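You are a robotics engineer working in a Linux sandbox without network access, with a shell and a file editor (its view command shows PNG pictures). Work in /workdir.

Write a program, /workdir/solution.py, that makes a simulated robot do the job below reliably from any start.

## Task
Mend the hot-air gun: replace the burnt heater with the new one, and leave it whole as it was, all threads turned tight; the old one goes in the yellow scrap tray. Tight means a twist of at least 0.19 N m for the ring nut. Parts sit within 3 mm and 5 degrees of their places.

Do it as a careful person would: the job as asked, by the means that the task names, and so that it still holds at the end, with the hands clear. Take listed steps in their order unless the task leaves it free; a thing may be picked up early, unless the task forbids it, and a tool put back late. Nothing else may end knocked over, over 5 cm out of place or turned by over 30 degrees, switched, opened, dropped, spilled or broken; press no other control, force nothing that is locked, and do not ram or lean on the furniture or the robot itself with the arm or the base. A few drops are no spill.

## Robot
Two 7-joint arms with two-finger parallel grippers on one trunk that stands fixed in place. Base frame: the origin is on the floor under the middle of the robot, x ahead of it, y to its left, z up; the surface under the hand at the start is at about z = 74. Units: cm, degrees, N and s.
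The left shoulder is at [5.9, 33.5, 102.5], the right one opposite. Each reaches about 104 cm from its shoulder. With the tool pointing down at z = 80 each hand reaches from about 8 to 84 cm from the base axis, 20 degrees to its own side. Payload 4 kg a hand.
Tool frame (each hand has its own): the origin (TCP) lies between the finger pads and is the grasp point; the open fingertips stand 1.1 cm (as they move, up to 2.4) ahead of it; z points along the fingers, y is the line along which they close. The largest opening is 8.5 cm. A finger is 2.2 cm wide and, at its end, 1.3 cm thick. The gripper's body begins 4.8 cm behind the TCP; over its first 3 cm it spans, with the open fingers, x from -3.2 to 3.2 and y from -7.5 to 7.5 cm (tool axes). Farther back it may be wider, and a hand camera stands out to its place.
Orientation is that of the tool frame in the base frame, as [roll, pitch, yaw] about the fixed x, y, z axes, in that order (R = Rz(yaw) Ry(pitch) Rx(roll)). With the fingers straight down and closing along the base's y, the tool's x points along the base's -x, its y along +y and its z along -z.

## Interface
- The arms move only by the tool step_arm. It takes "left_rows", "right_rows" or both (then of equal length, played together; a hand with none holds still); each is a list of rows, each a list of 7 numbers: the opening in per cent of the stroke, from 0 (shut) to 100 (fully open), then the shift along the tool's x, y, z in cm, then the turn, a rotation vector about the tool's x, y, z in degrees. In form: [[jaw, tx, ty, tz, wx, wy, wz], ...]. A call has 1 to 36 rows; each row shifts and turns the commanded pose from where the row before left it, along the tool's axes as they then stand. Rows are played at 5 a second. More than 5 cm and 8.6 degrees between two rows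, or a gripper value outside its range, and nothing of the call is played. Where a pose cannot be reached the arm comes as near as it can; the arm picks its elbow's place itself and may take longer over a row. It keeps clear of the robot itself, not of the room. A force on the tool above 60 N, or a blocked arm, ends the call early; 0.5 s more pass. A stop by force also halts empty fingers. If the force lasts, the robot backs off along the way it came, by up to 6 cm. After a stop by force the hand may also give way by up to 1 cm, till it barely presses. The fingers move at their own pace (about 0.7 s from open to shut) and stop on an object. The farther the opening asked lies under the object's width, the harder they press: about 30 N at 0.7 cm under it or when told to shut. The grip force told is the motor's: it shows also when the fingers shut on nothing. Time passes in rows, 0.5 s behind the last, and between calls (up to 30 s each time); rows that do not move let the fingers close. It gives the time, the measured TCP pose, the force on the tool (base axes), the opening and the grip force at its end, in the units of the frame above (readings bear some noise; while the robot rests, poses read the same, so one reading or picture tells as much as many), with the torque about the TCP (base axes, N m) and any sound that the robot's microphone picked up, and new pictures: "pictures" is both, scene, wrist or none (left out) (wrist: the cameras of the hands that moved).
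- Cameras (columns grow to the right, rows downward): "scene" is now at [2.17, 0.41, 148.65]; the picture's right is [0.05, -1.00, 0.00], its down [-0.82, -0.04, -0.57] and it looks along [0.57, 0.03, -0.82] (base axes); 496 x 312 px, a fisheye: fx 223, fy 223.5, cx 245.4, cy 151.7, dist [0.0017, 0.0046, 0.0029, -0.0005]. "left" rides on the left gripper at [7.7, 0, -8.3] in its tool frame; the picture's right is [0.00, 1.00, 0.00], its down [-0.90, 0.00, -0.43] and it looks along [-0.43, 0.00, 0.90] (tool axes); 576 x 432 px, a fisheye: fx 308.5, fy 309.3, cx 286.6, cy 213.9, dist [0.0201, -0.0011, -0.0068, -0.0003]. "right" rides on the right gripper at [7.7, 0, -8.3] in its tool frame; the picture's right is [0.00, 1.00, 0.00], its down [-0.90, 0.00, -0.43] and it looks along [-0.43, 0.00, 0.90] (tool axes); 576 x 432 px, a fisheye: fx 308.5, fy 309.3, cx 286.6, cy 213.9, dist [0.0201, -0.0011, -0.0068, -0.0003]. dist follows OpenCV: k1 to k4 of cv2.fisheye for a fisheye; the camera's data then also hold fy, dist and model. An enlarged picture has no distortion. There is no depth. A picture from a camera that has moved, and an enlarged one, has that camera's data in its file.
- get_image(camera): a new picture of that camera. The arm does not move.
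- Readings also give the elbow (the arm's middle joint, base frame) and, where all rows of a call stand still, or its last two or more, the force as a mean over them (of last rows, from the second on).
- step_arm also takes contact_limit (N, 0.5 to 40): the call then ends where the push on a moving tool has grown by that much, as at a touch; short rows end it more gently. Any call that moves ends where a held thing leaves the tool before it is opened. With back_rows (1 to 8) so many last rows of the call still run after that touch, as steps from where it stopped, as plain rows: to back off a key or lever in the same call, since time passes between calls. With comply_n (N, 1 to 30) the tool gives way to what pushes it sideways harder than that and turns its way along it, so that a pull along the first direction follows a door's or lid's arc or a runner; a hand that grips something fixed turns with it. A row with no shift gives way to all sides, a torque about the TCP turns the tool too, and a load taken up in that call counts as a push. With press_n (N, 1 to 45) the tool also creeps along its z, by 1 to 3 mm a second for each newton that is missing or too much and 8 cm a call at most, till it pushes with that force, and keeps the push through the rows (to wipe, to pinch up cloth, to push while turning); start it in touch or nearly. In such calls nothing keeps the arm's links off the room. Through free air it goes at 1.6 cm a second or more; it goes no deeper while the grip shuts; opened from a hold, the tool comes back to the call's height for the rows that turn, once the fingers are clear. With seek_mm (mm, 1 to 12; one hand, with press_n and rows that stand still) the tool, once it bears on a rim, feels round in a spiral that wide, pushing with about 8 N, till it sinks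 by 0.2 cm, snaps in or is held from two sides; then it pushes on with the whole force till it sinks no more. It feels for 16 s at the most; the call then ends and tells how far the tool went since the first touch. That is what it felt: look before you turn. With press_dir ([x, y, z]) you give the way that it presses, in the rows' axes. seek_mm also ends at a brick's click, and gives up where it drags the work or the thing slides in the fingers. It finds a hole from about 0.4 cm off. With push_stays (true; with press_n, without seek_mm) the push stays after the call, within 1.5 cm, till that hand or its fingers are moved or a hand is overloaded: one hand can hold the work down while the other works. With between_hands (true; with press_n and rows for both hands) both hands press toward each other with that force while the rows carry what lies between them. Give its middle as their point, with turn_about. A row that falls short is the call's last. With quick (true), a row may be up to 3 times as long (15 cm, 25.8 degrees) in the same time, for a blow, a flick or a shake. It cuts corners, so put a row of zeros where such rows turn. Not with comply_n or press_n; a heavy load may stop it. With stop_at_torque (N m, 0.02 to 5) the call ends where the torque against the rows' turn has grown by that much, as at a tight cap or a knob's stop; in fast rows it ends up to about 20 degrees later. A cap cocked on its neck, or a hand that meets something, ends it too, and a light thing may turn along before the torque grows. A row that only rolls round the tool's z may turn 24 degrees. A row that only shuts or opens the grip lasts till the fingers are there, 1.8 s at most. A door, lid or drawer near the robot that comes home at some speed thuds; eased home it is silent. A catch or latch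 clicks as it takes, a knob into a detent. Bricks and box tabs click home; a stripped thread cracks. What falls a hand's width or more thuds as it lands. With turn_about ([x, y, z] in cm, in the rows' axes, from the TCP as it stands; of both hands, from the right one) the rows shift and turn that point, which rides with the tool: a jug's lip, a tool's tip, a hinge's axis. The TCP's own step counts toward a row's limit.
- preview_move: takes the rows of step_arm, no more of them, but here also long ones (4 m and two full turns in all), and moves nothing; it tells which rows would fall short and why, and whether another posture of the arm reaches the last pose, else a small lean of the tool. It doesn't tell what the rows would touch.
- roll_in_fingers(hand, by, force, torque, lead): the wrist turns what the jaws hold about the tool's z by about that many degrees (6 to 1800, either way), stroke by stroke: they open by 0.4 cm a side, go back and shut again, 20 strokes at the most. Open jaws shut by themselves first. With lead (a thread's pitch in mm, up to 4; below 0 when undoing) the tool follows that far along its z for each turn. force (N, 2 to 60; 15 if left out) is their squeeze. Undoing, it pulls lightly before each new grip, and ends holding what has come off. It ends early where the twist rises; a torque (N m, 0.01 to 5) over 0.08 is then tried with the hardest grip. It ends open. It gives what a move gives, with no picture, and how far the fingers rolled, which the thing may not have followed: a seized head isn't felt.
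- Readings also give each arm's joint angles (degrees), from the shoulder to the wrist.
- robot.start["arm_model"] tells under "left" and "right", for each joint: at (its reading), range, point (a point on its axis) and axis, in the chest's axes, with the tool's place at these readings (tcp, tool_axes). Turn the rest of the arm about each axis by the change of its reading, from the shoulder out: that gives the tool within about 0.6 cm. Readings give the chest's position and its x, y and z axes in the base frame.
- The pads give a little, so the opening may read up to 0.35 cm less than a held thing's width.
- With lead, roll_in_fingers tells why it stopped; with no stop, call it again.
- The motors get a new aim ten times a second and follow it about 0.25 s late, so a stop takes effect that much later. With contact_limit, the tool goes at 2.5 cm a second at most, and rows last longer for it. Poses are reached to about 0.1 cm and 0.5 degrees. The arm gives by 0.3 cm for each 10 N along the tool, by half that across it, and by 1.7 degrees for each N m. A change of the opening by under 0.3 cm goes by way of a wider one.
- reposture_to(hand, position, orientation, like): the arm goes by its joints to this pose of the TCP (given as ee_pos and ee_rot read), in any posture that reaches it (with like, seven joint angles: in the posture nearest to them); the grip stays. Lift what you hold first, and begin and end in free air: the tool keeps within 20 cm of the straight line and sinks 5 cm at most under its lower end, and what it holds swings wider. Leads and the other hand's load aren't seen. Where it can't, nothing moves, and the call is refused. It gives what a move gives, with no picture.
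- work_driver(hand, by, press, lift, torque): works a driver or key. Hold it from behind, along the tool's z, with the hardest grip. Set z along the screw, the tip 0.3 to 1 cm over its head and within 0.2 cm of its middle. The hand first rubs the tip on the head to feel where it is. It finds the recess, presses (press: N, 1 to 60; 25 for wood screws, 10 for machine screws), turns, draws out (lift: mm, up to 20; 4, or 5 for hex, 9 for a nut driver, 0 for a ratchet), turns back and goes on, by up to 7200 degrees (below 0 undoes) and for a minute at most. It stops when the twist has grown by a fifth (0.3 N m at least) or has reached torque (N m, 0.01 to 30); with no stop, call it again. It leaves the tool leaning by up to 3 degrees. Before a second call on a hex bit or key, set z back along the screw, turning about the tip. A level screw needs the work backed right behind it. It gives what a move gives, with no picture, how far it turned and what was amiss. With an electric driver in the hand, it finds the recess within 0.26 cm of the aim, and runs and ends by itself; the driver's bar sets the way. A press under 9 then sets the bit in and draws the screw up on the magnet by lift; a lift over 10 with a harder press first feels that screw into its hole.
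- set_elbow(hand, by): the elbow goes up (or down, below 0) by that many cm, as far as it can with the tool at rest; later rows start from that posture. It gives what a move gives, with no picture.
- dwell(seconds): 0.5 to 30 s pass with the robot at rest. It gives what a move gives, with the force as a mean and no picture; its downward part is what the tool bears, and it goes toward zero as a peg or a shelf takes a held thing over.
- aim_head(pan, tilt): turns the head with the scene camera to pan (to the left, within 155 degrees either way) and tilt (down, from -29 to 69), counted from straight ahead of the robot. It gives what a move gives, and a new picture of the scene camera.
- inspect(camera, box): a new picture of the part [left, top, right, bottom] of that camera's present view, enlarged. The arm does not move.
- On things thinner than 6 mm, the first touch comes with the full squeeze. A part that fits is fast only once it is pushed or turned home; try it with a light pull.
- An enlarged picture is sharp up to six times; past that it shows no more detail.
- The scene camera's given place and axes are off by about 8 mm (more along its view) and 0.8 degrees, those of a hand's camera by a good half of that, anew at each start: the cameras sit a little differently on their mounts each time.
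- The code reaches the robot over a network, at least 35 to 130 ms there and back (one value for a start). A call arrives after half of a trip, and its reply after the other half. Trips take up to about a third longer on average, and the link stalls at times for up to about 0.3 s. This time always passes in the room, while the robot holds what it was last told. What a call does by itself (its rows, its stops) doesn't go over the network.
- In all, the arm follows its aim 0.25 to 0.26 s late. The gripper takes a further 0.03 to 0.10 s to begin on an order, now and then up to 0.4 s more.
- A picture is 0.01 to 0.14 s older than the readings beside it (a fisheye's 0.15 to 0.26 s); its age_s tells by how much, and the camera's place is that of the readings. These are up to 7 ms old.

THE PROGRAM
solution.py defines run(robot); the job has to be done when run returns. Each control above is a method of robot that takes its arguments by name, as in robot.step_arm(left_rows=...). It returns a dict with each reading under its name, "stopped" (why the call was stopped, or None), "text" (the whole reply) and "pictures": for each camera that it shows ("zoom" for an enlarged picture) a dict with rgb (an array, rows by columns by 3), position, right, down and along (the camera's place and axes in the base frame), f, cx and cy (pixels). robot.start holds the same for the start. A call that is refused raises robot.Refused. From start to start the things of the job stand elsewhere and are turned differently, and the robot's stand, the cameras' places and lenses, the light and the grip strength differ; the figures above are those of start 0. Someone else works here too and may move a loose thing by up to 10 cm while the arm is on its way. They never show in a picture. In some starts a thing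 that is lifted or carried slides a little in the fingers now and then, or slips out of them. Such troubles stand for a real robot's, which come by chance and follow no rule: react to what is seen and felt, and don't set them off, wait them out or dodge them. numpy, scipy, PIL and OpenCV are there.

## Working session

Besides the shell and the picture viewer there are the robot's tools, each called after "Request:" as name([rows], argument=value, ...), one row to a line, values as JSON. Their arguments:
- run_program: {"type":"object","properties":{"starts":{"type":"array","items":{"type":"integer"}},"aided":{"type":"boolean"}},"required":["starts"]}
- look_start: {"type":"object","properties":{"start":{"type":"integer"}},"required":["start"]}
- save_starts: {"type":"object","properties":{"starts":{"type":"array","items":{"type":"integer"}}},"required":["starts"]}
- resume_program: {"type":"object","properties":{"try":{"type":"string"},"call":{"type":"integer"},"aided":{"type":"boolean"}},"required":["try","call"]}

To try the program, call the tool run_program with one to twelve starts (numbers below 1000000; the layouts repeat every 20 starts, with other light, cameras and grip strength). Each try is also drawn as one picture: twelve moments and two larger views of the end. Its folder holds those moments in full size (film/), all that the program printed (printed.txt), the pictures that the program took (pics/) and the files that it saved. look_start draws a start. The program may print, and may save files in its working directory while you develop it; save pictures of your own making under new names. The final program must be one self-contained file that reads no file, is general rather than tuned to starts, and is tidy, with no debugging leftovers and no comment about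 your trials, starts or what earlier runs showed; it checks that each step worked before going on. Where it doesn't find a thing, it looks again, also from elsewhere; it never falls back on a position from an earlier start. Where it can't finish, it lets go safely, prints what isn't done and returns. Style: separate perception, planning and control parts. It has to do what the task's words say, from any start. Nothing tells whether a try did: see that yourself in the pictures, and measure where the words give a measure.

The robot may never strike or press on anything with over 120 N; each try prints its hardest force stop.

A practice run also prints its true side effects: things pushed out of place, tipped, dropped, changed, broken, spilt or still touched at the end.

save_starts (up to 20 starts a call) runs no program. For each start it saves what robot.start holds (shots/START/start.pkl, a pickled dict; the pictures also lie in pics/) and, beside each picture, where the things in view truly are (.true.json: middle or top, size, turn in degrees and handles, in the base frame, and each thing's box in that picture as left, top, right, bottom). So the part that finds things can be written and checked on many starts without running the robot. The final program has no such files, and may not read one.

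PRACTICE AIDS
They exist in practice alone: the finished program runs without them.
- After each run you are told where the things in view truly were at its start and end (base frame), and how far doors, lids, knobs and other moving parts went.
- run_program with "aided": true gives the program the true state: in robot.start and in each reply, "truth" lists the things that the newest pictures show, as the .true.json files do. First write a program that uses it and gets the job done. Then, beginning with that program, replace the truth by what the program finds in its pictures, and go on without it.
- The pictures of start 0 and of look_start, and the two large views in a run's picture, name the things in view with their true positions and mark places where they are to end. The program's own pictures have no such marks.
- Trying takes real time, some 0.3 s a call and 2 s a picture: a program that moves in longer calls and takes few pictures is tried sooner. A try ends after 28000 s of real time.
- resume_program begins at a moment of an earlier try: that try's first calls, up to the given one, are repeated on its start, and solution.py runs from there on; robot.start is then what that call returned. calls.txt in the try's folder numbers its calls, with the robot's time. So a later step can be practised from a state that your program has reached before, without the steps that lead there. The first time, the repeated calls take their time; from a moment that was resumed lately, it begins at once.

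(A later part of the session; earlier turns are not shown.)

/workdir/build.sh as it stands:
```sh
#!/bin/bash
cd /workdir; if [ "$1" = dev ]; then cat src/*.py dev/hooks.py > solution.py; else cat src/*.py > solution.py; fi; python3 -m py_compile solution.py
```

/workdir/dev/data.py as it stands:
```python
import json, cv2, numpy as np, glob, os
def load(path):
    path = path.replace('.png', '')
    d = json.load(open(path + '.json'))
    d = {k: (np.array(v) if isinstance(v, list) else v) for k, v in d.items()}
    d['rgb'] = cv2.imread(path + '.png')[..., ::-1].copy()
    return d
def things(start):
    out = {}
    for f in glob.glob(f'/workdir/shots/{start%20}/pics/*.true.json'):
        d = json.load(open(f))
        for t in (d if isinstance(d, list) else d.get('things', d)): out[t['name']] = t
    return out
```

```bash
cd /workdir; cat src/50_control.py
```

```text
# ======================================================================================
# Control: one hand and the cameras
# ======================================================================================
class Hand:
    """One arm with its gripper. Rows are steps from the commanded pose, so that pose is followed here."""

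    def __init__(self, robot, side):
        self.robot, self.side = robot, side
        self.read(robot.start)
        self.aim, self.trust, self.gap = self.pose, 1, min(self.opening, FULL_GAP)

    def read(self, reply):
        self.reply = reply
        angles = reply[f"{self.side}_ee_rot"]
        self.pose = Pose(reply[f"{self.side}_ee_pos"], Rotation.from_euler("xyz", angles, degrees=True).as_matrix())
        self.force, self.torque = np.array(reply[f"{self.side}_force"]), np.array(reply[f"{self.side}_torque"])
        self.opening, self.elbow = reply[f"{self.side}_opening"], np.array(reply[f"{self.side}_elbow"])

    def rows(self, poses, gaps):
        return [[float(v) for v in (np.clip(100 * gap / FULL_GAP, 0, 100), *a.inward(b.p), *turn_between(a.R, b.R))]
                for a, b, gap in zip([self.aim] + poses, poses, gaps)]

    def play(self, poses, gaps=None, **options):
        """Goes through the poses, a row each. True if it came to the last one."""
        gaps = gaps or [self.gap] * len(poses)
        for first in range(0, len(poses), 36):
            batch = poses[first:first + 36]
            rows = self.rows(batch, gaps[first:])
            self.read(self.robot.step_arm(**{f"{self.side}_rows": rows}, pictures="none", **options))
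            self.gap = gaps[first + len(batch) - 1]
            miss = self.pose.p - batch[-1].p
            twist = turn_between(batch[-1].R, self.pose.R)
            if self.reply["stopped"] or np.linalg.norm(miss) > 0.7 or np.linalg.norm(twist) > 3:
                self.aim, self.trust = self.pose, 1
                return False
            if np.abs(np.array(rows)[:, 1:]).max() > 1e-6:
                self.trust = min(self.trust + 1, 8)
                self.aim = Pose(batch[-1].p + miss / self.trust, batch[-1].R @ turn(twist / self.trust))
        return True

    def move(self, *corners, step=3.0, gap=None, **options):
        """Goes in straight lines by way of the corners, and rests a moment at each."""
        poses = [self.aim]
        for corner in corners:
            if np.linalg.norm(turn_between(poses[-1].R, corner.R)) < 0.3:
                corner = Pose(corner.p, poses[-1].R)
            poses += glide(poses[-1], corner, step)
            poses.append(poses[-1])
        return self.play(poses[1:], [self.gap if gap is None else gap] * (len(poses) - 1), **options)

    def can_follow(self, *corners):
        """Asks the robot whether the whole way is in reach."""
        poses = [self.aim]
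        for corner in corners:
            poses += glide(poses[-1], corner, step=12, swing=20)
        rows = self.rows(poses[1:], [self.gap] * len(poses))
        return "short" not in self.robot.preview_move(**{f"{self.side}_rows": rows})["text"]

    def take_posture(self, pose, joints):
        """Goes by its joints to the pose, in the posture nearest to those angles."""
        angles = Rotation.from_matrix(pose.R).as_euler("xyz", degrees=True)
        with contextlib.suppress(self.robot.Refused):
            self.read(self.robot.reposture_to(hand=self.side, position=pose.p.tolist(), orientation=angles.tolist(), like=joints))
        self.aim, self.trust = self.pose, 1

    def set_gap(self, gap):
        self.play([self.aim], [gap])

    def raise_elbow(self, least):
        if self.elbow[2] < least:
            try:
                self.read(self.robot.set_elbow(hand=self.side, by=float(least + 8 - self.elbow[2])))
            except self.robot.Refused:
                return
            self.aim, self.trust = self.pose, 1


class Cameras:
    """Takes pictures with the head's camera and with that of the working hand."""

    def __init__(self, robot, hand):
        self.robot, self.hand = robot, hand
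        self.lens = robot.start["pictures"][hand.side]
        self.head = robot.start["pictures"]["scene"]
        self.rig = hand.pose.inverse() @ View(self.lens).given
        self.mount, self.head_mount = np.zeros(6), np.zeros(6)

    def tool_at(self, view):
        """Where the tool was when the hand's camera took this picture."""
        return view.given @ self.rig.inverse()

    def from_tool(self, tool):
        """The view, without a picture, of the hand's camera at that pose of the tool."""
        eye = tool @ self.rig
        return View({**self.lens, "position": eye.p, **dict(zip(("right", "down", "along"), eye.R.T))}, self.mount)

    def wide(self):
        side = self.hand.side
        return View(self.robot.get_image(camera=side)["pictures"][side], self.mount)

    def aim_head(self, pan, tilt):
        self.head = self.robot.aim_head(pan=pan, tilt=tilt)["pictures"]["scene"]

    def enlarged(self, camera, whole, points, margin):
        """A square part of the whole view that holds the points with margin cm round them; None if they don't show."""
        points = np.array(points)
        pixels = whole.project(points)
        if not whole.shows(pixels.mean(0), 10):
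            return None
        pads = np.array([[margin * whole.scale(point)] for point in points])
        low, high = (pixels - pads).min(0), (pixels + pads).max(0)
        size = np.array(whole.rgb.shape[1::-1])
        half = np.clip((high - low).max() / 2, size[0] / 12, size[1] / 2 - 1)
        middle = np.clip((low + high) / 2, half, size - half)
        box = [int(v) for v in (*(middle - half), *(middle + half))]
        return self.robot.inspect(camera=camera, box=box)["pictures"]["zoom"]

    def close(self, points, margin):
        picture = self.enlarged(self.hand.side, self.from_tool(self.hand.pose), points, margin)
        return picture and View(picture, self.mount)

    def close_from_head(self, points, margin):
        picture = self.enlarged("scene", View(self.head, self.head_mount), points, margin)
        return picture and View(picture, self.head_mount)

    def upright(self, shape, foot, reach=1.0, **options):
        """Looks for an upright shape near that place. Gives its sighting if it is there."""
        view = self.close([foot + shape.height * UP, foot + shape.hull[0, 0] * UP], shape.radius + reach + 0.3)
        sighting = view and sight_upright(view, shape, foot, reach, **options)
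        return sighting if sighting and sighting.quality > GOOD_FIT else None

    def with_head(self, sighting):
        """The sighting's pose, made exact along the hand camera's line of sight by the head's view from the side."""
        pose, shape = sighting.pose, sighting.shape
        view = self.close_from_head([pose.along(shape.middle)], 7)
        if view is None:
            return pose
        second = Sighting(view, shape, pose, hand=(self.hand.pose, self.hand.opening))
        second.search(lattice((0.5, 0.5, 0), (0.07, 0.07, 1)) @ view.eye.R.T, 0.07)
        prior, spread, axes, pivot = sighting.bounds
        second.refine(np.r_[0.3, 0.3, 0.3, spread[3:]], axes, pivot)
        return fuse(sighting, second) if second.quality > 0.45 else pose
```

```bash
cd /workdir; cat src/60_job.py
```

```text
# ======================================================================================
# Control: the job
# ======================================================================================
NUT_WIDTH, NUT_GRIP, NUT_GAP = 4.3, 3.5, 5.7
TIGHT_TORQUE = 0.42     # N m; safely over the 0.19 that is asked, far under what the fingers can pass on
DRAGGING_TORQUE = 0.7   # N m; a nut that binds this hard may drag the board along, so the gun is looked for anew
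ELBOW_UP = [0, 35, -30, 70, 15, 80, 130]    # joint angles of a posture from which all the work is in reach
SURVEY = [((-5, 4, 19), 15, 95), ((-3, 8, 19), 90, 85), ((-1, 7, 19), 160, 75),
          ((-3, 12, 17), 95, 75), ((-2, 14, 11.5), 88, 45), ((0, 10, 6.5), 85, 20)]


class Job:
    def __init__(self, robot):
        self.robot = robot
        self.hand, self.idle = Hand(robot, "left"), Hand(robot, "right")
        self.cameras, self.reach = Cameras(robot, self.hand), Reach(robot.start, "left")
        self.bench = None
        self.usual = self.swing = None  # the azimuth that the hand works from, and its range at the nut
        self.nut_home = None            # height of the tight nut over the neck
        self.ribs = None                # where the handle's ribs show, counted from the neck
        self.part = self.held = None    # what the hand holds, and its pose in tool axes
        self.unturned = None            # the azimuth at which the held part is turned as it was at first
        self.turns = {}                 # part: by how much it stands turned

    # ---------------------------------------------------------------- looking round
    def find_gun(self):
        """The barrel's sighting in the head's camera."""
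        level = 75.0
        for pan, tilt in ((0, 55), (-25, 52), (25, 52), (0, 40), (0, 67)):
            self.cameras.aim_head(pan, tilt)
            whole = View(self.cameras.head)
            middle = whole.cast(whole.centre, level + NECK_HEIGHT)
            view = self.cameras.close_from_head([middle], 29)
            for foot in sweep(view, BARREL, middle, 30, count=3):
                close = self.cameras.close_from_head([foot + BARREL.middle * UP], 8)
                sighting = close and sight_upright(close, BARREL, foot, 0.8, depth=2.4)
                if sighting and sighting.quality > GOOD_FIT:
                    return sighting
        raise Failure("the gun is nowhere to be seen")

    def survey(self):
        """Looks at the bench from all round, which also tells how the cameras really sit."""
        hand, cameras = self.hand, self.cameras
        self.idle.move(Pose([32, -28, 123], FINGERS_DOWN))
        from_head = self.find_gun()
        neck = from_head.pose.p
        hand.take_posture(Pose(neck + (-5, 4, 24), attitude(15, 95)), ELBOW_UP)
        sightings, overviews = [], []
        for index, (offset, azimuth, dip) in enumerate(SURVEY):
            hand.move(Pose(neck + offset, attitude(azimuth, dip)))
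            if index == 3:
                continue
            if index in (0, 2):
                overviews.append(cameras.wide().picture)
            sighting = cameras.upright(BARREL, neck, 1.8 if sightings else 3.2, depth=2.4, step=0.12)
            if sighting:
                sightings.append(sighting)
                neck = np.mean([s.pose.p for s in sightings], 0)
        if len(sightings) < 3:
            raise Failure("the hand's camera doesn't see the gun clearly")
        cameras.mount, neck = calibrate(sightings, neck, 10)
        cameras.head_mount, _ = calibrate([from_head], neck, 0.001)
        bench = self.bench = Bench(neck)
        bench.places = {part: Pose(neck + part.seat * UP) for part in (BARREL_SET, MICA_HOOD, OLD_ELEMENT)}
        self.nut_home, self.ribs = self.nut_height(), self.see_ribs() - neck
        self.map_bench([View(picture, cameras.mount) for picture in overviews])
        self.usual = plan_usual_azimuth(bench, self.reach)
        self.swing = plan_swing(bench, self.reach)

    def map_bench(self, views):
        """Finds the leaflet, the mat, the tray and the new heater in these two wide views, or else in further ones."""
        bench = self.bench
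        bench.leaflet = find_leaflet(views[1], bench.centre) or find_leaflet(views[0], bench.centre)
        bench.mat = find_mat(views, bench.centre)
        if bench.mat is None:
            bench.mat = find_mat(list(self.overviews()), bench.centre)
        if bench.mat is None:
            raise Failure("the mat is nowhere to be seen")
        bench.spots = plan_spots(bench, views)
        self.find_tray(views)
        level = bench.centre + RACK_HEIGHT * UP
        feet = [foot for view in views for foot in sweep(view, SEATED_HEATER, level, 30, count=1)]
        if len(feet) == 2 and np.linalg.norm(feet[0] - feet[1]) < 1:
            bench.places[NEW_ELEMENT] = Pose(np.mean(feet, 0))
        else:
            self.find_standing(NEW_ELEMENT, level)
        bench.rack = bench.places[NEW_ELEMENT].p

    def overviews(self):
        """Wide pictures of the bench from high up, one viewpoint after the other."""
        for offset, azimuth, dip in (((-2, 9, 20), 88, 75), ((-5, 4, 20), 15, 95), ((-1, 7, 20), 160, 75)):
            self.travel(Pose(self.bench.neck + offset, attitude(azimuth, dip)))
            yield self.cameras.wide()

    def find_tray(self, views=()):
        def best_of(views):
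            sightings = [find_tray(view, self.bench.centre) for view in views]
            return max((s for s in sightings if s), key=lambda s: s.quality, default=None)

        best = best_of(views)
        later = self.overviews()
        while not best or best.quality < 0.6:
            view = next(later, None)
            if view is None:
                raise Failure("the scrap tray is nowhere to be seen")
            best = best_of([view])
        self.bench.tray = Pose(best.pose.p, turn([0, 0, bearing(best.pose.R[:, 0])]))

    def find_standing(self, part, centre):
        """Searches the bench for the part, standing with its foot about level with centre."""
        for view in self.overviews():
            for foot in sweep(view, part.standing, centre, 30, count=3):
                sighting = self.cameras.upright(part.standing, foot, 0.8, depth=1.2)
                if sighting and sighting.quality > 0.7:
                    return self.bench.note(part, sighting.pose.p)
        raise Failure(f"the {part.name} is nowhere to be seen")

    def settle(self, sighting):
        """The sighting's pose; over the gun, where parts have to meet, the head's camera has a say."""
        near = np.linalg.norm((sighting.pose.p - self.bench.neck) * FLAT) < 4
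        return self.cameras.with_head(sighting) if near else sighting.pose

    def locate(self, shape, foot, reach, **options):
        """The foot of the upright shape near that place, or None if it isn't there."""
        sighting = self.cameras.upright(shape, foot, reach, **options)
        return sighting and self.settle(sighting)

    def see_ribs(self):
        """Where the head's camera sees the handle's ribs."""
        expected = self.bench.neck - RIBS_DEPTH * UP
        for margin in (14, 20, 28):
            seen = find_ribs(self.cameras.close_from_head([expected], margin), expected)
            if seen is not None:
                return seen
        raise Failure("the gun's handle is nowhere to be seen")

    def watch_gun(self):
        """Follows the gun if it has been pushed since the hand's camera last saw it."""
        neck = self.see_ribs() - self.ribs
        if np.linalg.norm(neck - self.bench.neck) > 0.7:
            self.bench.move_gun(neck)

    def nut_height(self):
        """Height of the nut's lower edge over the neck's top."""
        neck = self.bench.neck
        view = self.cameras.close([neck + 1.5 * UP, neck - UP], 3.5)
        sighting = Sighting(view, NUT, Pose(neck - 0.8 * UP))
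        sighting.search(lattice((0.15, 0.15, 1.0), (0.05, 0.05, 0.05)), 0.05)
        sighting.refine([0.1, 0.1, 1, 0.3, 0.3, 1], prior=Pose(neck))
        return sighting.pose.p[2] - neck[2]

    def feel_hold(self):
        """Makes sure that the fingers still have the part between them."""
        if self.part and self.hand.reply["stopped"]:
            self.hand.set_gap(self.hand.gap)
        if self.part and abs(self.hand.opening - self.part.width) > 0.5:
            part, self.part = self.part, None
            raise Dropped(f"the {part.name} has left the hand")

    def check_hold(self):
        """Looks how the part sits in the fingers now."""
        part, pose = self.part, self.hand.pose @ self.held
        view = self.cameras.close([pose.along(part.shape.height), pose.p], part.shape.radius + 1.2)
        tool = self.cameras.tool_at(view)
        sighting = sight_held(view, tool, part, self.held)
        if sighting.quality > 0.45:
            self.held = tool.inverse() @ self.settle(sighting)

    # ---------------------------------------------------------------- moving
    def move(self, *corners, **options):
        arrived = self.hand.move(*corners, **options)
        self.feel_hold()
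        return arrived

    def route(self, goal, gap=None):
        load = self.part and self.part.balls(self.held)
        gap = self.part.width if self.part else max(self.hand.gap, gap or 0)
        return plan_route(self.bench, self.reach, self.hand.aim, goal, gap, load)

    def travel(self, goal, gap=None):
        if not self.move(*self.route(goal, gap), gap=gap):
            raise Failure("the arm was stopped on its way")
        self.hand.raise_elbow(self.bench.level + 22)

    def lower(self, goal, force=3.0):
        """Goes down to the goal and a little farther, till it touches. Gives how far over the goal that was."""
        self.move(goal.shifted(-0.6 * UP), step=0.4, contact_limit=force)
        return self.hand.pose.p[2] - goal.p[2]

    def lift(self, height):
        self.move(self.hand.aim.shifted(height * UP), step=1.0)
        self.check_hold()

    def let_go(self, gap):
        part, self.part = self.part, None
        self.bench.places[part] = Pose((self.hand.pose @ self.held).p)
        self.hand.set_gap(gap)

    def let_stand(self):
        """Lets go of the upright part and draws the hand back. Gives the foot at which the part is seen then."""
        part = self.part
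        self.let_go(working_gap(part))
        self.move(backed(self.hand.aim), step=1.5)
        seen = self.locate(part.standing, self.bench.places[part].p, 1.5, depth=1.2)
        if not seen:
            raise Dropped(f"the {part.name} doesn't stand where it was put")
        self.bench.note(part, seen.p)
        return seen.p

    # ---------------------------------------------------------------- handling parts
    def face(self, part, gap, wanted, blocked=()):
        """Brings the open hand before an upright part and looks exactly where that stands. Gives the hand's azimuth."""
        bench = self.bench
        for _ in range(5):
            foot = bench.places[part].p
            azimuth = plan_azimuth(bench, self.reach, part, foot, wanted, blocked)
            self.travel(backed(side_grasp(part, foot, azimuth)), gap)
            seen = self.locate(part.standing, foot, 1.5)
            if not seen:
                self.find_standing(part, bench.centre * FLAT + foot[2] * UP)
                continue
            bench.note(part, seen.p)
            if np.linalg.norm(seen.p - foot) < 0.8:
                return azimuth
        raise Failure(f"the {part.name} isn't seen clearly")

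    def take(self, part, shallow=0.0):
        """Grips an upright part from the side."""
        hand, bench = self.hand, self.bench
        turned, blocked = self.turns.get(part, 0), []
        for _ in range(5):
            azimuth = self.face(part, working_gap(part), self.usual + turned, blocked)
            grasp = backed(side_grasp(part, bench.places[part].p, azimuth), shallow)
            if self.move(grasp, step=0.5, contact_limit=4):
                hand.set_gap(part.width - 0.8)
                if abs(hand.opening - part.width) < 0.4:
                    self.part, self.held = part, hand.pose.inverse() @ bench.places.pop(part)
                    self.held.p[1], self.unturned = 0, azimuth - turned
                    return
                hand.set_gap(working_gap(part))
            elif hand.reply["stopped"]:
                blocked.append(azimuth)
            self.move(backed(grasp))
        raise Failure(f"the {part.name} could not be gripped")

    def park(self):
        """Stands the held part on a free spot."""
        part, tried = self.part, []
        for _ in range(4):
            spot, azimuth = plan_parking(self.bench, self.reach, part, self.usual, tried)
            hover = (part.skirt + 1.8) * UP
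            self.travel(placing(self.held, spot + hover, azimuth))
            self.check_hold()
            goal = placing(self.held, spot, azimuth)
            self.move(goal.shifted(hover))
            if abs(self.lower(goal)) < 0.45:
                self.turns[part] = azimuth - self.unturned
                self.let_stand()
                return
            tried.append(spot)
            self.lift(3)
        raise Failure(f"the {part.name} could not be set down")

    def fit(self):
        """Slides the held part down into or over what is on top of the gun. True if it sits there then."""
        part, hand, bench = self.part, self.hand, self.bench
        hover = (part.engage + part.skirt + 1.0) * UP
        azimuth = plan_azimuth(bench, self.reach, part, bench.neck + part.seat * UP, self.unturned)
        self.turns[part] = azimuth - self.unturned
        self.travel(placing(self.held, bench.neck + part.seat * UP + hover, azimuth))
        for attempt in range(10):
            self.check_hold()
            self.watch_gun()
            home = bench.neck + part.seat * UP
            trial = 0.0 if attempt < 2 else 0.12 + 0.1 * (attempt > 5)
            goal = placing(self.held, home + trial * towards(90 * attempt + 45 * (attempt > 5)), azimuth)
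            self.move(goal.shifted(hover), step=0.5)
            left = self.lower(goal)
            if 0.25 < left < part.engage - 0.7:
                left = self.lower(Pose(hand.aim.p * FLAT + goal.p[2] * UP, hand.aim.R), force=6.0)
            if -0.45 < left < 0.25:
                return abs(self.let_stand()[2] - home[2]) < 0.3
            self.move(Pose(hand.aim.p * FLAT + (goal.p + hover)[2] * UP, hand.aim.R), step=1.0)
        raise Failure(f"the {part.name} doesn't go into its place")

    def discard(self):
        """Lays the held part down in the scrap tray."""
        part, hand, bench = self.part, self.hand, self.bench
        for _ in range(5):
            goals = plan_laying(bench, self.reach, part, self.held)
            goal = next((g for g in goals if hand.can_follow(*self.route(g.shifted(12 * UP)), g)), None)
            if goal is None:
                raise Failure("the hand can't get into the scrap tray")
            self.travel(goal.shifted(12 * UP))
            tray, held = bench.tray, self.held
            self.check_hold()
            self.find_tray([self.cameras.wide()])
            skew = (bearing(bench.tray.R[:, 0]) - bearing(tray.R[:, 0]) + 90) % 180 - 90
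            slid = np.linalg.norm(self.held.along(part.shape.middle) - held.along(part.shape.middle))
            if np.linalg.norm((bench.tray.p - tray.p) * FLAT) > 0.6 or abs(skew) > 5 or slid > 0.5:
                continue
            goal = goal.shifted((bench.tray.p - tray.p) * FLAT)
            self.move(goal.shifted(3.5 * UP), step=1.5, contact_limit=5)
            if self.lower(goal.shifted(-0.6 * UP), force=2.0) < 1.2:
                self.let_go(part.width + LAYING_PLAY)
                del bench.places[part]
                self.move(hand.aim.shifted(14 * UP), step=1.5)
                if not tray_is_filled(self.cameras.wide(), bench.tray):
                    raise Dropped(f"the {part.name} isn't in the tray")
                return
            self.move(goal.shifted(12 * UP))
        raise Failure(f"the {part.name} could not be laid in the tray")

    # ---------------------------------------------------------------- the ring nut
    def at_nut(self, azimuth):
        return Pose(self.bench.neck + 0.65 * UP, attitude(azimuth, SIDE_DIP))

    def go_to_nut(self):
        for _ in range(3):
            self.face(BARREL_SET, NUT_GAP, self.usual)
            self.travel(backed(self.at_nut(self.usual)))
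            if self.move(self.at_nut(self.usual), step=0.5, contact_limit=5):
                return
            self.move(backed(self.hand.aim), step=1.5)
        raise Failure("something is in the way at the nut")

    def leave_nut(self):
        self.hand.set_gap(NUT_GAP)
        self.move(self.at_nut(self.usual))
        self.move(backed(self.hand.aim, 8), step=1.5)

    def regrip_nut(self, azimuth):
        """Opens, swings to the azimuth and grips the nut."""
        hand = self.hand
        for _ in range(3):
            poses = [hand.aim] + glide(hand.aim, self.at_nut(azimuth), swing=8.5)
            hand.play(poses + poses[-1:], [NUT_GAP] * len(poses) + [NUT_GRIP])
            if abs(hand.opening - NUT_WIDTH) < 0.5:
                return
            self.leave_nut()
            self.go_to_nut()
        raise Failure("the nut is not between the fingers")

    def undo_nut(self, angle):
        hand, (low, high) = self.hand, self.swing
        self.go_to_nut()
        for _ in range(int(np.ceil(angle / (high - low)))):
            self.regrip_nut(low)
            hand.play(glide(hand.aim, self.at_nut(high), swing=8.5))
            if hand.torque[2] < -DRAGGING_TORQUE:
                self.leave_nut()
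                self.go_to_nut()
        self.leave_nut()

    def do_up_nut(self):
        """Turns the nut on till it holds against the twist that counts as tight."""
        hand, (low, high) = self.hand, self.swing
        self.go_to_nut()
        for _ in range(int(2 * 360 * NUT_TRAVEL / THREAD_PITCH / (high - low))):
            self.regrip_nut(high)
            if hand.play(glide(hand.aim, self.at_nut(low), swing=8.5), stop_at_torque=0.2):
                continue
            for azimuth in np.arange(attitude_angles(hand.aim.R)[0], low, -2.5)[1:]:
                hand.play([self.at_nut(azimuth)])
                if hand.torque[2] > TIGHT_TORQUE:
                    self.leave_nut()
                    return
                if hand.torque[2] < 0.08:
                    break
        raise Failure("the nut doesn't come tight")

    # ---------------------------------------------------------------- the steps
    def barrel_is_free(self):
        """Lifts the held barrel a little and looks whether the handle stays behind."""
        before = self.see_ribs()
        self.move(self.hand.aim.shifted(1.2 * UP), step=0.4)
        return np.linalg.norm(self.see_ribs() - before) < 0.5

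    def raise_barrel(self, height):
        """Lifts the barrel, and wiggles it as long as the mica hood is wedged in it. True if the hood is down then."""
        neck, stage = self.bench.neck, self.hand.aim.shifted(height * UP)
        for poses in [glide(self.hand.aim, stage, 0.8) + [stage]] + 4 * list(plan_wiggles(stage)):
            self.hand.play(poses)
            self.feel_hold()
            if hood_is_down(self.cameras.close_from_head([neck], 5), neck):
                return True
        return False

    def remove_barrel(self):
        for angle in (360 * NUT_TRAVEL / THREAD_PITCH + 90, 200, 200, 200, 200):
            self.undo_nut(angle)
            self.take(BARREL_SET)
            seated = self.hand.aim
            if self.barrel_is_free() and self.raise_barrel(3.2) and self.raise_barrel(4.0):
                self.lift(0.6)
                return self.park()
            self.lower(seated)
            self.let_stand()
        raise Failure("the barrel doesn't come off")

    def remove_hood(self):
        self.take(MICA_HOOD)
        self.lift(MICA_HOOD.engage + 1.2)
        self.park()

    def remove_heater(self):
        self.take(OLD_ELEMENT, SHALLOW)
        self.lift(SOCKET_DEPTH + 1.5)
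        self.discard()
        self.travel(backed(side_grasp(NEW_ELEMENT, self.bench.neck - SOCKET_DEPTH * UP, self.usual)))
        self.watch_gun()
        seen = self.locate(NECK, self.bench.neck, 0.6)
        if seen:
            self.bench.move_gun(seen.p)

    def install(self, part):
        for attempt in range(3):
            self.take(part)
            self.lift(part.engage + part.skirt + 1.0 if attempt else 3)
            if self.fit():
                return
        raise Failure(f"the {part.name} doesn't sit in its place")

    def tighten(self):
        for _ in range(3):
            self.do_up_nut()
            self.travel(Pose(self.bench.neck + SURVEY[-1][0], attitude(*SURVEY[-1][1:])))
            if self.nut_height() < self.nut_home + 0.25:
                return
            self.undo_nut(360)
        raise Failure("the nut binds before it is home")

    def withdraw(self):
        """Sets down what the hand still holds, and takes the hand clear of the bench."""
        hand = self.hand
        if self.part:
            with contextlib.suppress(Failure):
                self.park()
        if self.part:
            hand.move(hand.aim.shifted(-30 * UP), step=0.5, contact_limit=3)
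            self.let_go(working_gap(self.part))
        if hand.gap == NUT_GRIP:
            hand.set_gap(NUT_GAP)
        if self.bench:
            self.move(backed(hand.aim, 5), step=1.5)
            self.travel(Pose(self.bench.neck + (-3, 18, 22), attitude(85, 50)))

    def steps(self):
        return [("look over the bench", self.survey),
                ("take off the ring nut and the barrel", self.remove_barrel),
                ("take off the mica hood", self.remove_hood),
                ("put the burnt heater in the scrap tray", self.remove_heater),
                ("fit the new heater", lambda: self.install(NEW_ELEMENT)),
                ("put the mica hood back", lambda: self.install(MICA_HOOD)),
                ("put the barrel back", lambda: self.install(BARREL_SET)),
                ("turn the ring nut tight", self.tighten)]


def run(robot):
    job = Job(robot)
    steps = job.steps()
    try:
        while steps:
            steps[0][1]()
            del steps[0]
        print("The gun is mended.")
    except Exception as failure:
        print(f"Stopped: {failure}. Not done: {'; '.join(name for name, _ in steps)}.")
    try:
        job.withdraw()
    except Exception as failure:
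        print(f"The hand isn't clear of the bench: {failure}.")
```

```bash
cd /workdir; cat dev/exp_drop.py dev/drops.py dev/t_lying.py dev/lib.py dev/hooks.py; grep -l Stopped runs/*/printed.txt | grep -v 024 | while read f; do echo $f $(grep Stopped $f | cut -c1-110); done | tail -20
```

```text
# ---- experiment: let each part fall on its way, and picture the result
def _fall(job, goal, rng):
    hand, part = job.hand, job.part
    poses = [hand.aim]
    for corner in job.route(goal): poses += glide(poses[-1], corner, 3.0)
    k = int(rng.integers(1, len(poses) - 1))
    poses = poses[1:k + 3]
    hand.play(poses, [hand.gap] * (k - 1) + [part.width + 0.6] * (len(poses) - k + 1))
    _log('fell', part.name, hand.pose.p)
    job.part = None
    job.robot.dwell(seconds=3)
    hand.move(Pose(hand.aim.p * FLAT + (job.bench.neck[2] + 20) * UP, hand.aim.R))
def _exp(robot):
    import pickle
    job = Job(robot); job.survey(); b = job.bench
    rng = np.random.default_rng(int(abs(robot.start['left_force'][0] * 1000 + job.cameras.mount[0] * 1e5)))
    job.undo_nut(1170); job.take(BARREL_SET); job.barrel_is_free(); job.raise_barrel(3.2); job.raise_barrel(4.0); job.lift(0.6)
    def to_parking():
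        spot, az = plan_parking(b, job.reach, job.part, job.usual)
        _fall(job, placing(job.held, spot + 3 * UP, az), rng)
    to_parking()
    try:
        job.take(MICA_HOOD); job.lift(7.2); to_parking()
        job.take(OLD_ELEMENT, SHALLOW); job.lift(3.3)
        _fall(job, plan_laying(b, job.reach, OLD_ELEMENT, job.held)[0].shifted(12 * UP), rng)
        job.take(NEW_ELEMENT); job.lift(3)
        _fall(job, placing(job.held, b.neck + UP, job.usual), rng)
    except Failure as f: _log('failed', f)
    data = dict(bench=b.__dict__ | dict(places=None, tray=(b.tray.p, b.tray.R), leaflet=b.leaflet and (b.leaflet.p, b.leaflet.R)), mount=job.cameras.mount, head_mount=job.cameras.head_mount, views=[], truth={})
    robot.get_image(camera='scene'); data['truth'].update(_TRUTH)
    data['head'] = job.cameras.close_from_head([b.centre], 40).picture
    job.hand.set_gap(FULL_GAP)
    for view in job.overviews():
        data['truth'].update(_TRUTH); zooms = {}
        for name in ('steel barrel', 'mica hood', 'burnt heater', 'new heater'):
            t = data['truth'].get(name)
            z = t and job.cameras.close([np.array(t['centre'])], 7)
            if z: zooms[name] = z.picture
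        data['views'].append((view.picture, zooms))
    pickle.dump(data, open('drops.pkl', 'wb'))
    for k, t in data['truth'].items(): _log(k, t)
_run = _exp
from lib import *
import pickle
def drops(pattern='/workdir/runs/027_*/drops.pkl'):
    return [(f.split('/')[-2], pickle.load(open(f, 'rb'))) for f in sorted(glob.glob(pattern))]
if __name__ == '__main__':
    ims = []
    for n, d in drops():
        im = d['views'][0][0]['rgb'][0:330, 130:470, ::-1].copy(); cv2.putText(im, n, (4, 14), 0, 0.5, (0, 255, 0), 1); ims.append(im)
    sheet(ims, 4, 420)
from drops import *
import time, multiprocessing as mp
NAMES = {'steel barrel': (BARREL, 3.85), 'mica hood': (HOOD, 3.1), 'burnt heater': (HEATER, 3.9), 'new heater': (HEATER, 3.9)}
def work(a):
    n, d, name = a; shape, h = NAMES[name]; t = d['truth'][name]; c = np.array(t['centre']); out = []; ims = []
    centre = d['bench']['neck'] * FLAT + d['bench']['level'] * UP
    line = f'{n[4:]:8} {name:12} tilt {t["tilt"]:3}'
    refs = sorted(glob.glob(f'/workdir/runs/{n}/pics/*_left.png'))[1:3]
    for k, (pic, zooms) in enumerate(d['views'][1:]):
        t0 = time.time(); v = View(pic, d['mount']); poses = find_newcomers(v, View(load(refs[k]), d['mount']), shape, centre, 20); t1 = time.time()
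        miss = [np.linalg.norm(v.project(p.along(shape.middle)) - v.project(c)) / v.scale(c) for p in poses]
        rank = next((i for i, m in enumerate(miss) if m < 2.0), None)
        line += f' | r {rank}'
        if rank is not None and name in zooms:
            z = View(zooms[name], d['mount'])
            s = max((sight_lying(z, shape, p, 1.3, 1.8) for p in [poses[rank]]), key=lambda s: s.quality)
            line += f' m {miss[rank]:.1f} q {s.quality:.2f} e {(s.pose.along(h) - c).round(1)} {s.pose.lean:.0f}'
            ims.append(draw(s))
    return [line + f' {t1 - t0:.1f}s {time.time() - t1:.1f}s'], ims
if __name__ == '__main__':
    jobs = [(n, d, name) for name in NAMES for n, d in drops() if d['truth'].get(name, {}).get('tilt', 0) > 20 and (len(sys.argv) < 2 or sys.argv[1] in name)]
    with mp.Pool(2) as p: res = p.map(work, jobs)
    for o, _ in res: print('\n'.join(o))
    sheet([i for _, ims in res for i in ims][:48], 8, 230)
import sys, glob; sys.path.insert(0, '/workdir/dev')
from data import *
for _f in sorted(glob.glob('/workdir/src/*.py')): exec(compile(open(_f).read(), _f, 'exec'))
np.set_printoptions(precision=2, suppress=True, linewidth=160)
def draw(s, size=None, pose=None):
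    im = s.view.rgb[..., ::-1].copy()
    pts, px, n = s.outline(pose or s.pose)
    for u, v in px: cv2.circle(im, (int(round(u*16)), int(round(v*16))), 16, (0, 0, 255), -1, cv2.LINE_AA, 4)
    if hasattr(s, 'edges') and pose is None:
        for (u, v), m in zip(s.edges, s.misses(s.pose)):
            if abs(m) < 0.035: cv2.circle(im, (int(round(u*16)), int(round(v*16))), 16, (0, 255, 0), -1, cv2.LINE_AA, 4)
    cv2.putText(im, f'{s.quality:.2f}', (5, 20), 0, 0.7, (0, 255, 0), 2)
    return im
def sheet(ims, cols, size, out='/workdir/m.png'):
    ims = [cv2.resize(i, (size, int(i.shape[0]*size/i.shape[1])), interpolation=cv2.INTER_AREA) for i in ims]
    h = max(i.shape[0] for i in ims); M = np.zeros((h*((len(ims)+cols-1)//cols), size*cols, 3), np.uint8)
    for k, i in enumerate(ims): M[k//cols*h:k//cols*h+i.shape[0], k%cols*size:(k%cols+1)*size] = i
    cv2.imwrite(out, M)


# ---- development hooks
np.set_printoptions(precision=2, suppress=True, linewidth=200)
_TRUTH = {}
_LAST = {}
def _name(shape, pose):
    if shape in (HEATER, SEATED_HEATER):
        c = pose.along(3.9); d = lambda n: np.linalg.norm(c - _TRUTH[n]['centre']) if n in _TRUTH else 99
        return min(('new heater', 'burnt heater'), key=d), 3.9
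    return {id(BARREL): ('steel barrel', 3.85), id(HOOD): ('mica hood', 3.1), id(NECK): ('hot-air gun handle', -6.6)}.get(id(shape), ('?', 0))
class _Spy:
    def __init__(s, robot): s.r = robot; s.start = robot.start; s.Refused = robot.Refused; s.n = 0; s.t = 0
    def __getattr__(s, name):
        def call(**kw):
            r = getattr(s.r, name)(**kw); s.n += 1; s.t = r.get('t', s.t); s.last = r
            if r.get('truth'):
                _TRUTH.clear(); _TRUTH.update({t['name']: t for t in r['truth']})
                for k, t in _TRUTH.items():
                    p = np.array(t.get('centre', t.get('top', [0, 0, 0])))
                    held = _J and _J.part and _J.part.name.split()[-1] in k + (' barrel' if k in ('ring nut', 'air nozzle') else '')
                    if k in _LAST and np.linalg.norm(p - _LAST[k]) > 0.9 and not held and k not in ('ring nut', 'air nozzle', 'heat shield ring'): _log('   *moved', k, _LAST[k], '->', p, t.get('tilt'))
                    _LAST[k] = p
                    if held: del _LAST[k]
            extra = [l for l in r['text'].split('\n') if not l.startswith(('t:', 'left_', 'right_', 'chest', 'head pan', 'truth', 'left joints allow', 'right joints allow')) and l.strip()]
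            if extra and name in ('step_arm', 'preview_move', 'set_elbow', 'dwell', 'reposture_to'):
                e = ' '.join(extra).replace('(left hand): ', '').replace('; the commanded pose is now the measured one', '').replace('the force on the tool changed by as much as', 'contact').replace('stopped in ', '').replace(" was asked; the commanded pose now lies on the row's line, as far along as the tool got", '')
                if 'every row' not in e: _log(f'   !{name} {e[:230]}', r.get('left_ee_pos', ''), r.get('left_force', ''), r.get('left_opening', ''))
            return r
        return call
def _log(*a): print(f'[{_S.n} {_S.t:.0f}]', *a)
def _err(shape, pose):
    name, h = _name(shape, pose); t = _TRUTH.get(name)
    return f"{name} err {pose.along(h) - t['centre']} tilt {pose.lean:.1f}/{t.get('tilt')}" if t and 'centre' in t else f'{name} at {pose.p} lean {pose.lean:.1f}'
def _wrap(cls, name, after):
    f = getattr(cls, name)
    def g(self, *a, **k):
        r = f(self, *a, **k); after(self, r, *a, **k); return r
    setattr(cls, name, g)
def _spy(name, after):
    f = globals()[name]
    def g(*a, **k):
        r = f(*a, **k); after(r, *a, **k); return r
    globals()[name] = g
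_spy('sight_upright', lambda s, view, shape, foot, *a, **k: _log('  see', _err(shape, s.pose), f'q {s.quality:.2f} off {s.pose.p - foot}'))
_spy('sight_held', lambda s, view, tool, part, held: _log('  held', _err(part.shape, s.pose), f'q {s.quality:.2f} grip {(tool.inverse() @ s.pose).along(part.grip)} slid {(tool.inverse() @ s.pose).p - held.p}'))
_spy('fuse', lambda p, a, b: _log('    fused', _err(a.shape, p), f'q2 {b.quality:.2f} by {p.p - a.pose.p}'))
for _n in ('hood_is_down', 'tray_is_filled'): _spy(_n, lambda r, *a, _n=_n: _log('  ', _n, r))
_spy('find_tray', lambda s, *a: _log('  tray', s and (s.pose.p, round(bearing(s.pose.R[:, 0])), round(s.quality, 2)), _TRUTH.get('scrap yellow', {}).get('top')))
def _state(self, n, r): _log(n, r if r is not None else '', self.hand.pose.p, attitude_angles(self.hand.pose.R).round(), 'q', np.round(self.hand.reply['left_joint angles']), 'elbow', self.hand.elbow.round())
for _n in ('take', 'park', 'fit', 'discard', 'undo_nut', 'do_up_nut', 'pick_up'):
    if hasattr(Job, _n): _wrap(Job, _n, lambda self, r, *a, _n=_n, **k: _state(self, _n, r))
for _n in ('lower', 'nut_height'): _wrap(Job, _n, lambda self, r, *a, _n=_n, **k: _log(_n, round(r, 2)))
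_wrap(Job, 'see_ribs', lambda self, r: _log('  ribs', r - self.bench.neck - (0 if self.ribs is None else self.ribs)))
_wrap(Job, 'leave_nut', lambda self, r: None)
_ln = Job.leave_nut
def _leave(self): _log('twist', self.hand.torque[2]); _ln(self)
Job.leave_nut = _leave
_wrap(Job, 'survey', lambda self, r: _log('survey mount', self.cameras.mount, 'neck', self.bench.neck, 'head', self.cameras.head_mount, 'leaflet', self.bench.leaflet and (self.bench.leaflet.inward(self.bench.centre)[0].round(1), round(bearing(self.bench.leaflet.R[:, 0]))), 'usual', self.usual, 'swing', self.swing, 'spots', len(self.bench.spots), sum(s[2] < self.bench.level - 0.5 for s in self.bench.spots)))
_J = None
_wrap(Hand, 'take_posture', lambda self, r, *a: _log('posture', self.pose.p, np.round(self.reply['left_joint angles']), self.elbow))
_wrap(Job, '__init__', lambda self, r, *a: globals().update(_J=self))
def _steps(self, f=Job.steps):
    import traceback
    def guard(g):
        def h():
            try: g()
            except Exception: _log(traceback.format_exc().replace('\n', '\n[ ')); raise
        return h
    return [(n, guard(g)) for n, g in f(self)]
Job.steps = _steps
_wd = Job.withdraw
def _withdraw(self):
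    _wd(self)
    if 'Stopped' in _BUF.getvalue():
        _S.get_image(camera='scene'); _log('end', {k: (t.get('centre'), t.get('tilt')) for k, t in _TRUTH.items()})
        for v in self.overviews(): pass
Job.withdraw = _withdraw
_run = run
def run(robot):
    global _S, _BUF
    import io, contextlib, traceback, sys
    _S = _Spy(robot); _BUF = buf = io.StringIO()
    with contextlib.redirect_stdout(buf):
        try: _run(_S)
        except Exception: print(traceback.format_exc())
    open('log.txt', 'w').write(buf.getvalue())
    print('\n'.join(l[:160] for l in buf.getvalue().strip().split('\n') if not l.startswith('['))[-300:])
runs/017_start17/printed.txt Stopped: the mica hood comes along with the barrel. Not done: take off the ring nut and the barrel; take off t
runs/017_start18/printed.txt Stopped: the new heater could not be gripped. Not done: fit the new heater; put the mica hood back; put the ba
runs/017_start29/printed.txt Stopped: the hand finds no clear way. Not done: look over the bench; take off the ring nut and the barrel; tak
runs/020_start17/printed.txt Stopped: the barrel doesn't come off. Not done: take off the ring nut and the barrel; take off the mica hood;
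runs/026_start63/printed.txt Stopped: the mica hood has left the hand. Not done: put the mica hood back; put the barrel back; turn the ring
runs/026_start72/printed.txt Stopped: the barrel doesn't stand where it was put. Not done: take off the ring nut and the barrel; take off t
```

```bash
cd /workdir; cp -r src src_v4; ./build.sh; cp solution.py keep/plain_028.py; cd dev; python3 drops.py
```

```text
(no output)
```

Request:
run_program(starts=[73])

```text
start 73: the program ran to its end; ended at 525 s after 248 calls; force stops 0; side effects: none; picture: runs/028_start73/film.png
truly, at the start (base frame, cm): new heater middle [50.3, 14.5, 79.2], turned -90.0 degrees; steel barrel middle [58.3, 2.5, 92.4], turned -90.0 degrees; air nozzle middle [58.3, 2.5, 97.0], turned -90.0 degrees; ring nut middle [58.3, 2.5, 89.0], turned -90.0 degrees; scrap yellow top [47.2, 1.7, 75.3], turned -51.0 degrees
truly, at the end (base frame, cm): new heater middle [58.3, 2.5, 90.7], turned -91.0 degrees; mica hood middle [58.3, 2.5, 91.7], turned -85.0 degrees; steel barrel middle [58.3, 2.5, 92.4], turned -93.0 degrees; heat shield ring middle [58.3, 2.5, 89.3], turned -101.0 degrees; air nozzle middle [58.3, 2.5, 97.0], turned -93.0 degrees; ring nut middle [58.3, 2.5, 89.0], turned 27.0 degrees; burnt heater middle [47.0, 3.1, 76.1], turned -141.0 degrees; scrap yellow top [47.2, 1.7, 75.3], turned -51.0 degrees; hot-air gun handle middle [58.3, 2.5, 82.0], turned -92.0 degrees; hot-air gun board middle [57.3, 2.5, 76.5], turned -90.0 degrees; yellow scrap tray middle [47.2, 1.7, 76.1], turned -51.0 degrees; hot-air gun leaflet middle [84.6, 27.4, 87.3], turned -87.0 degrees
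The gun is mended.
```

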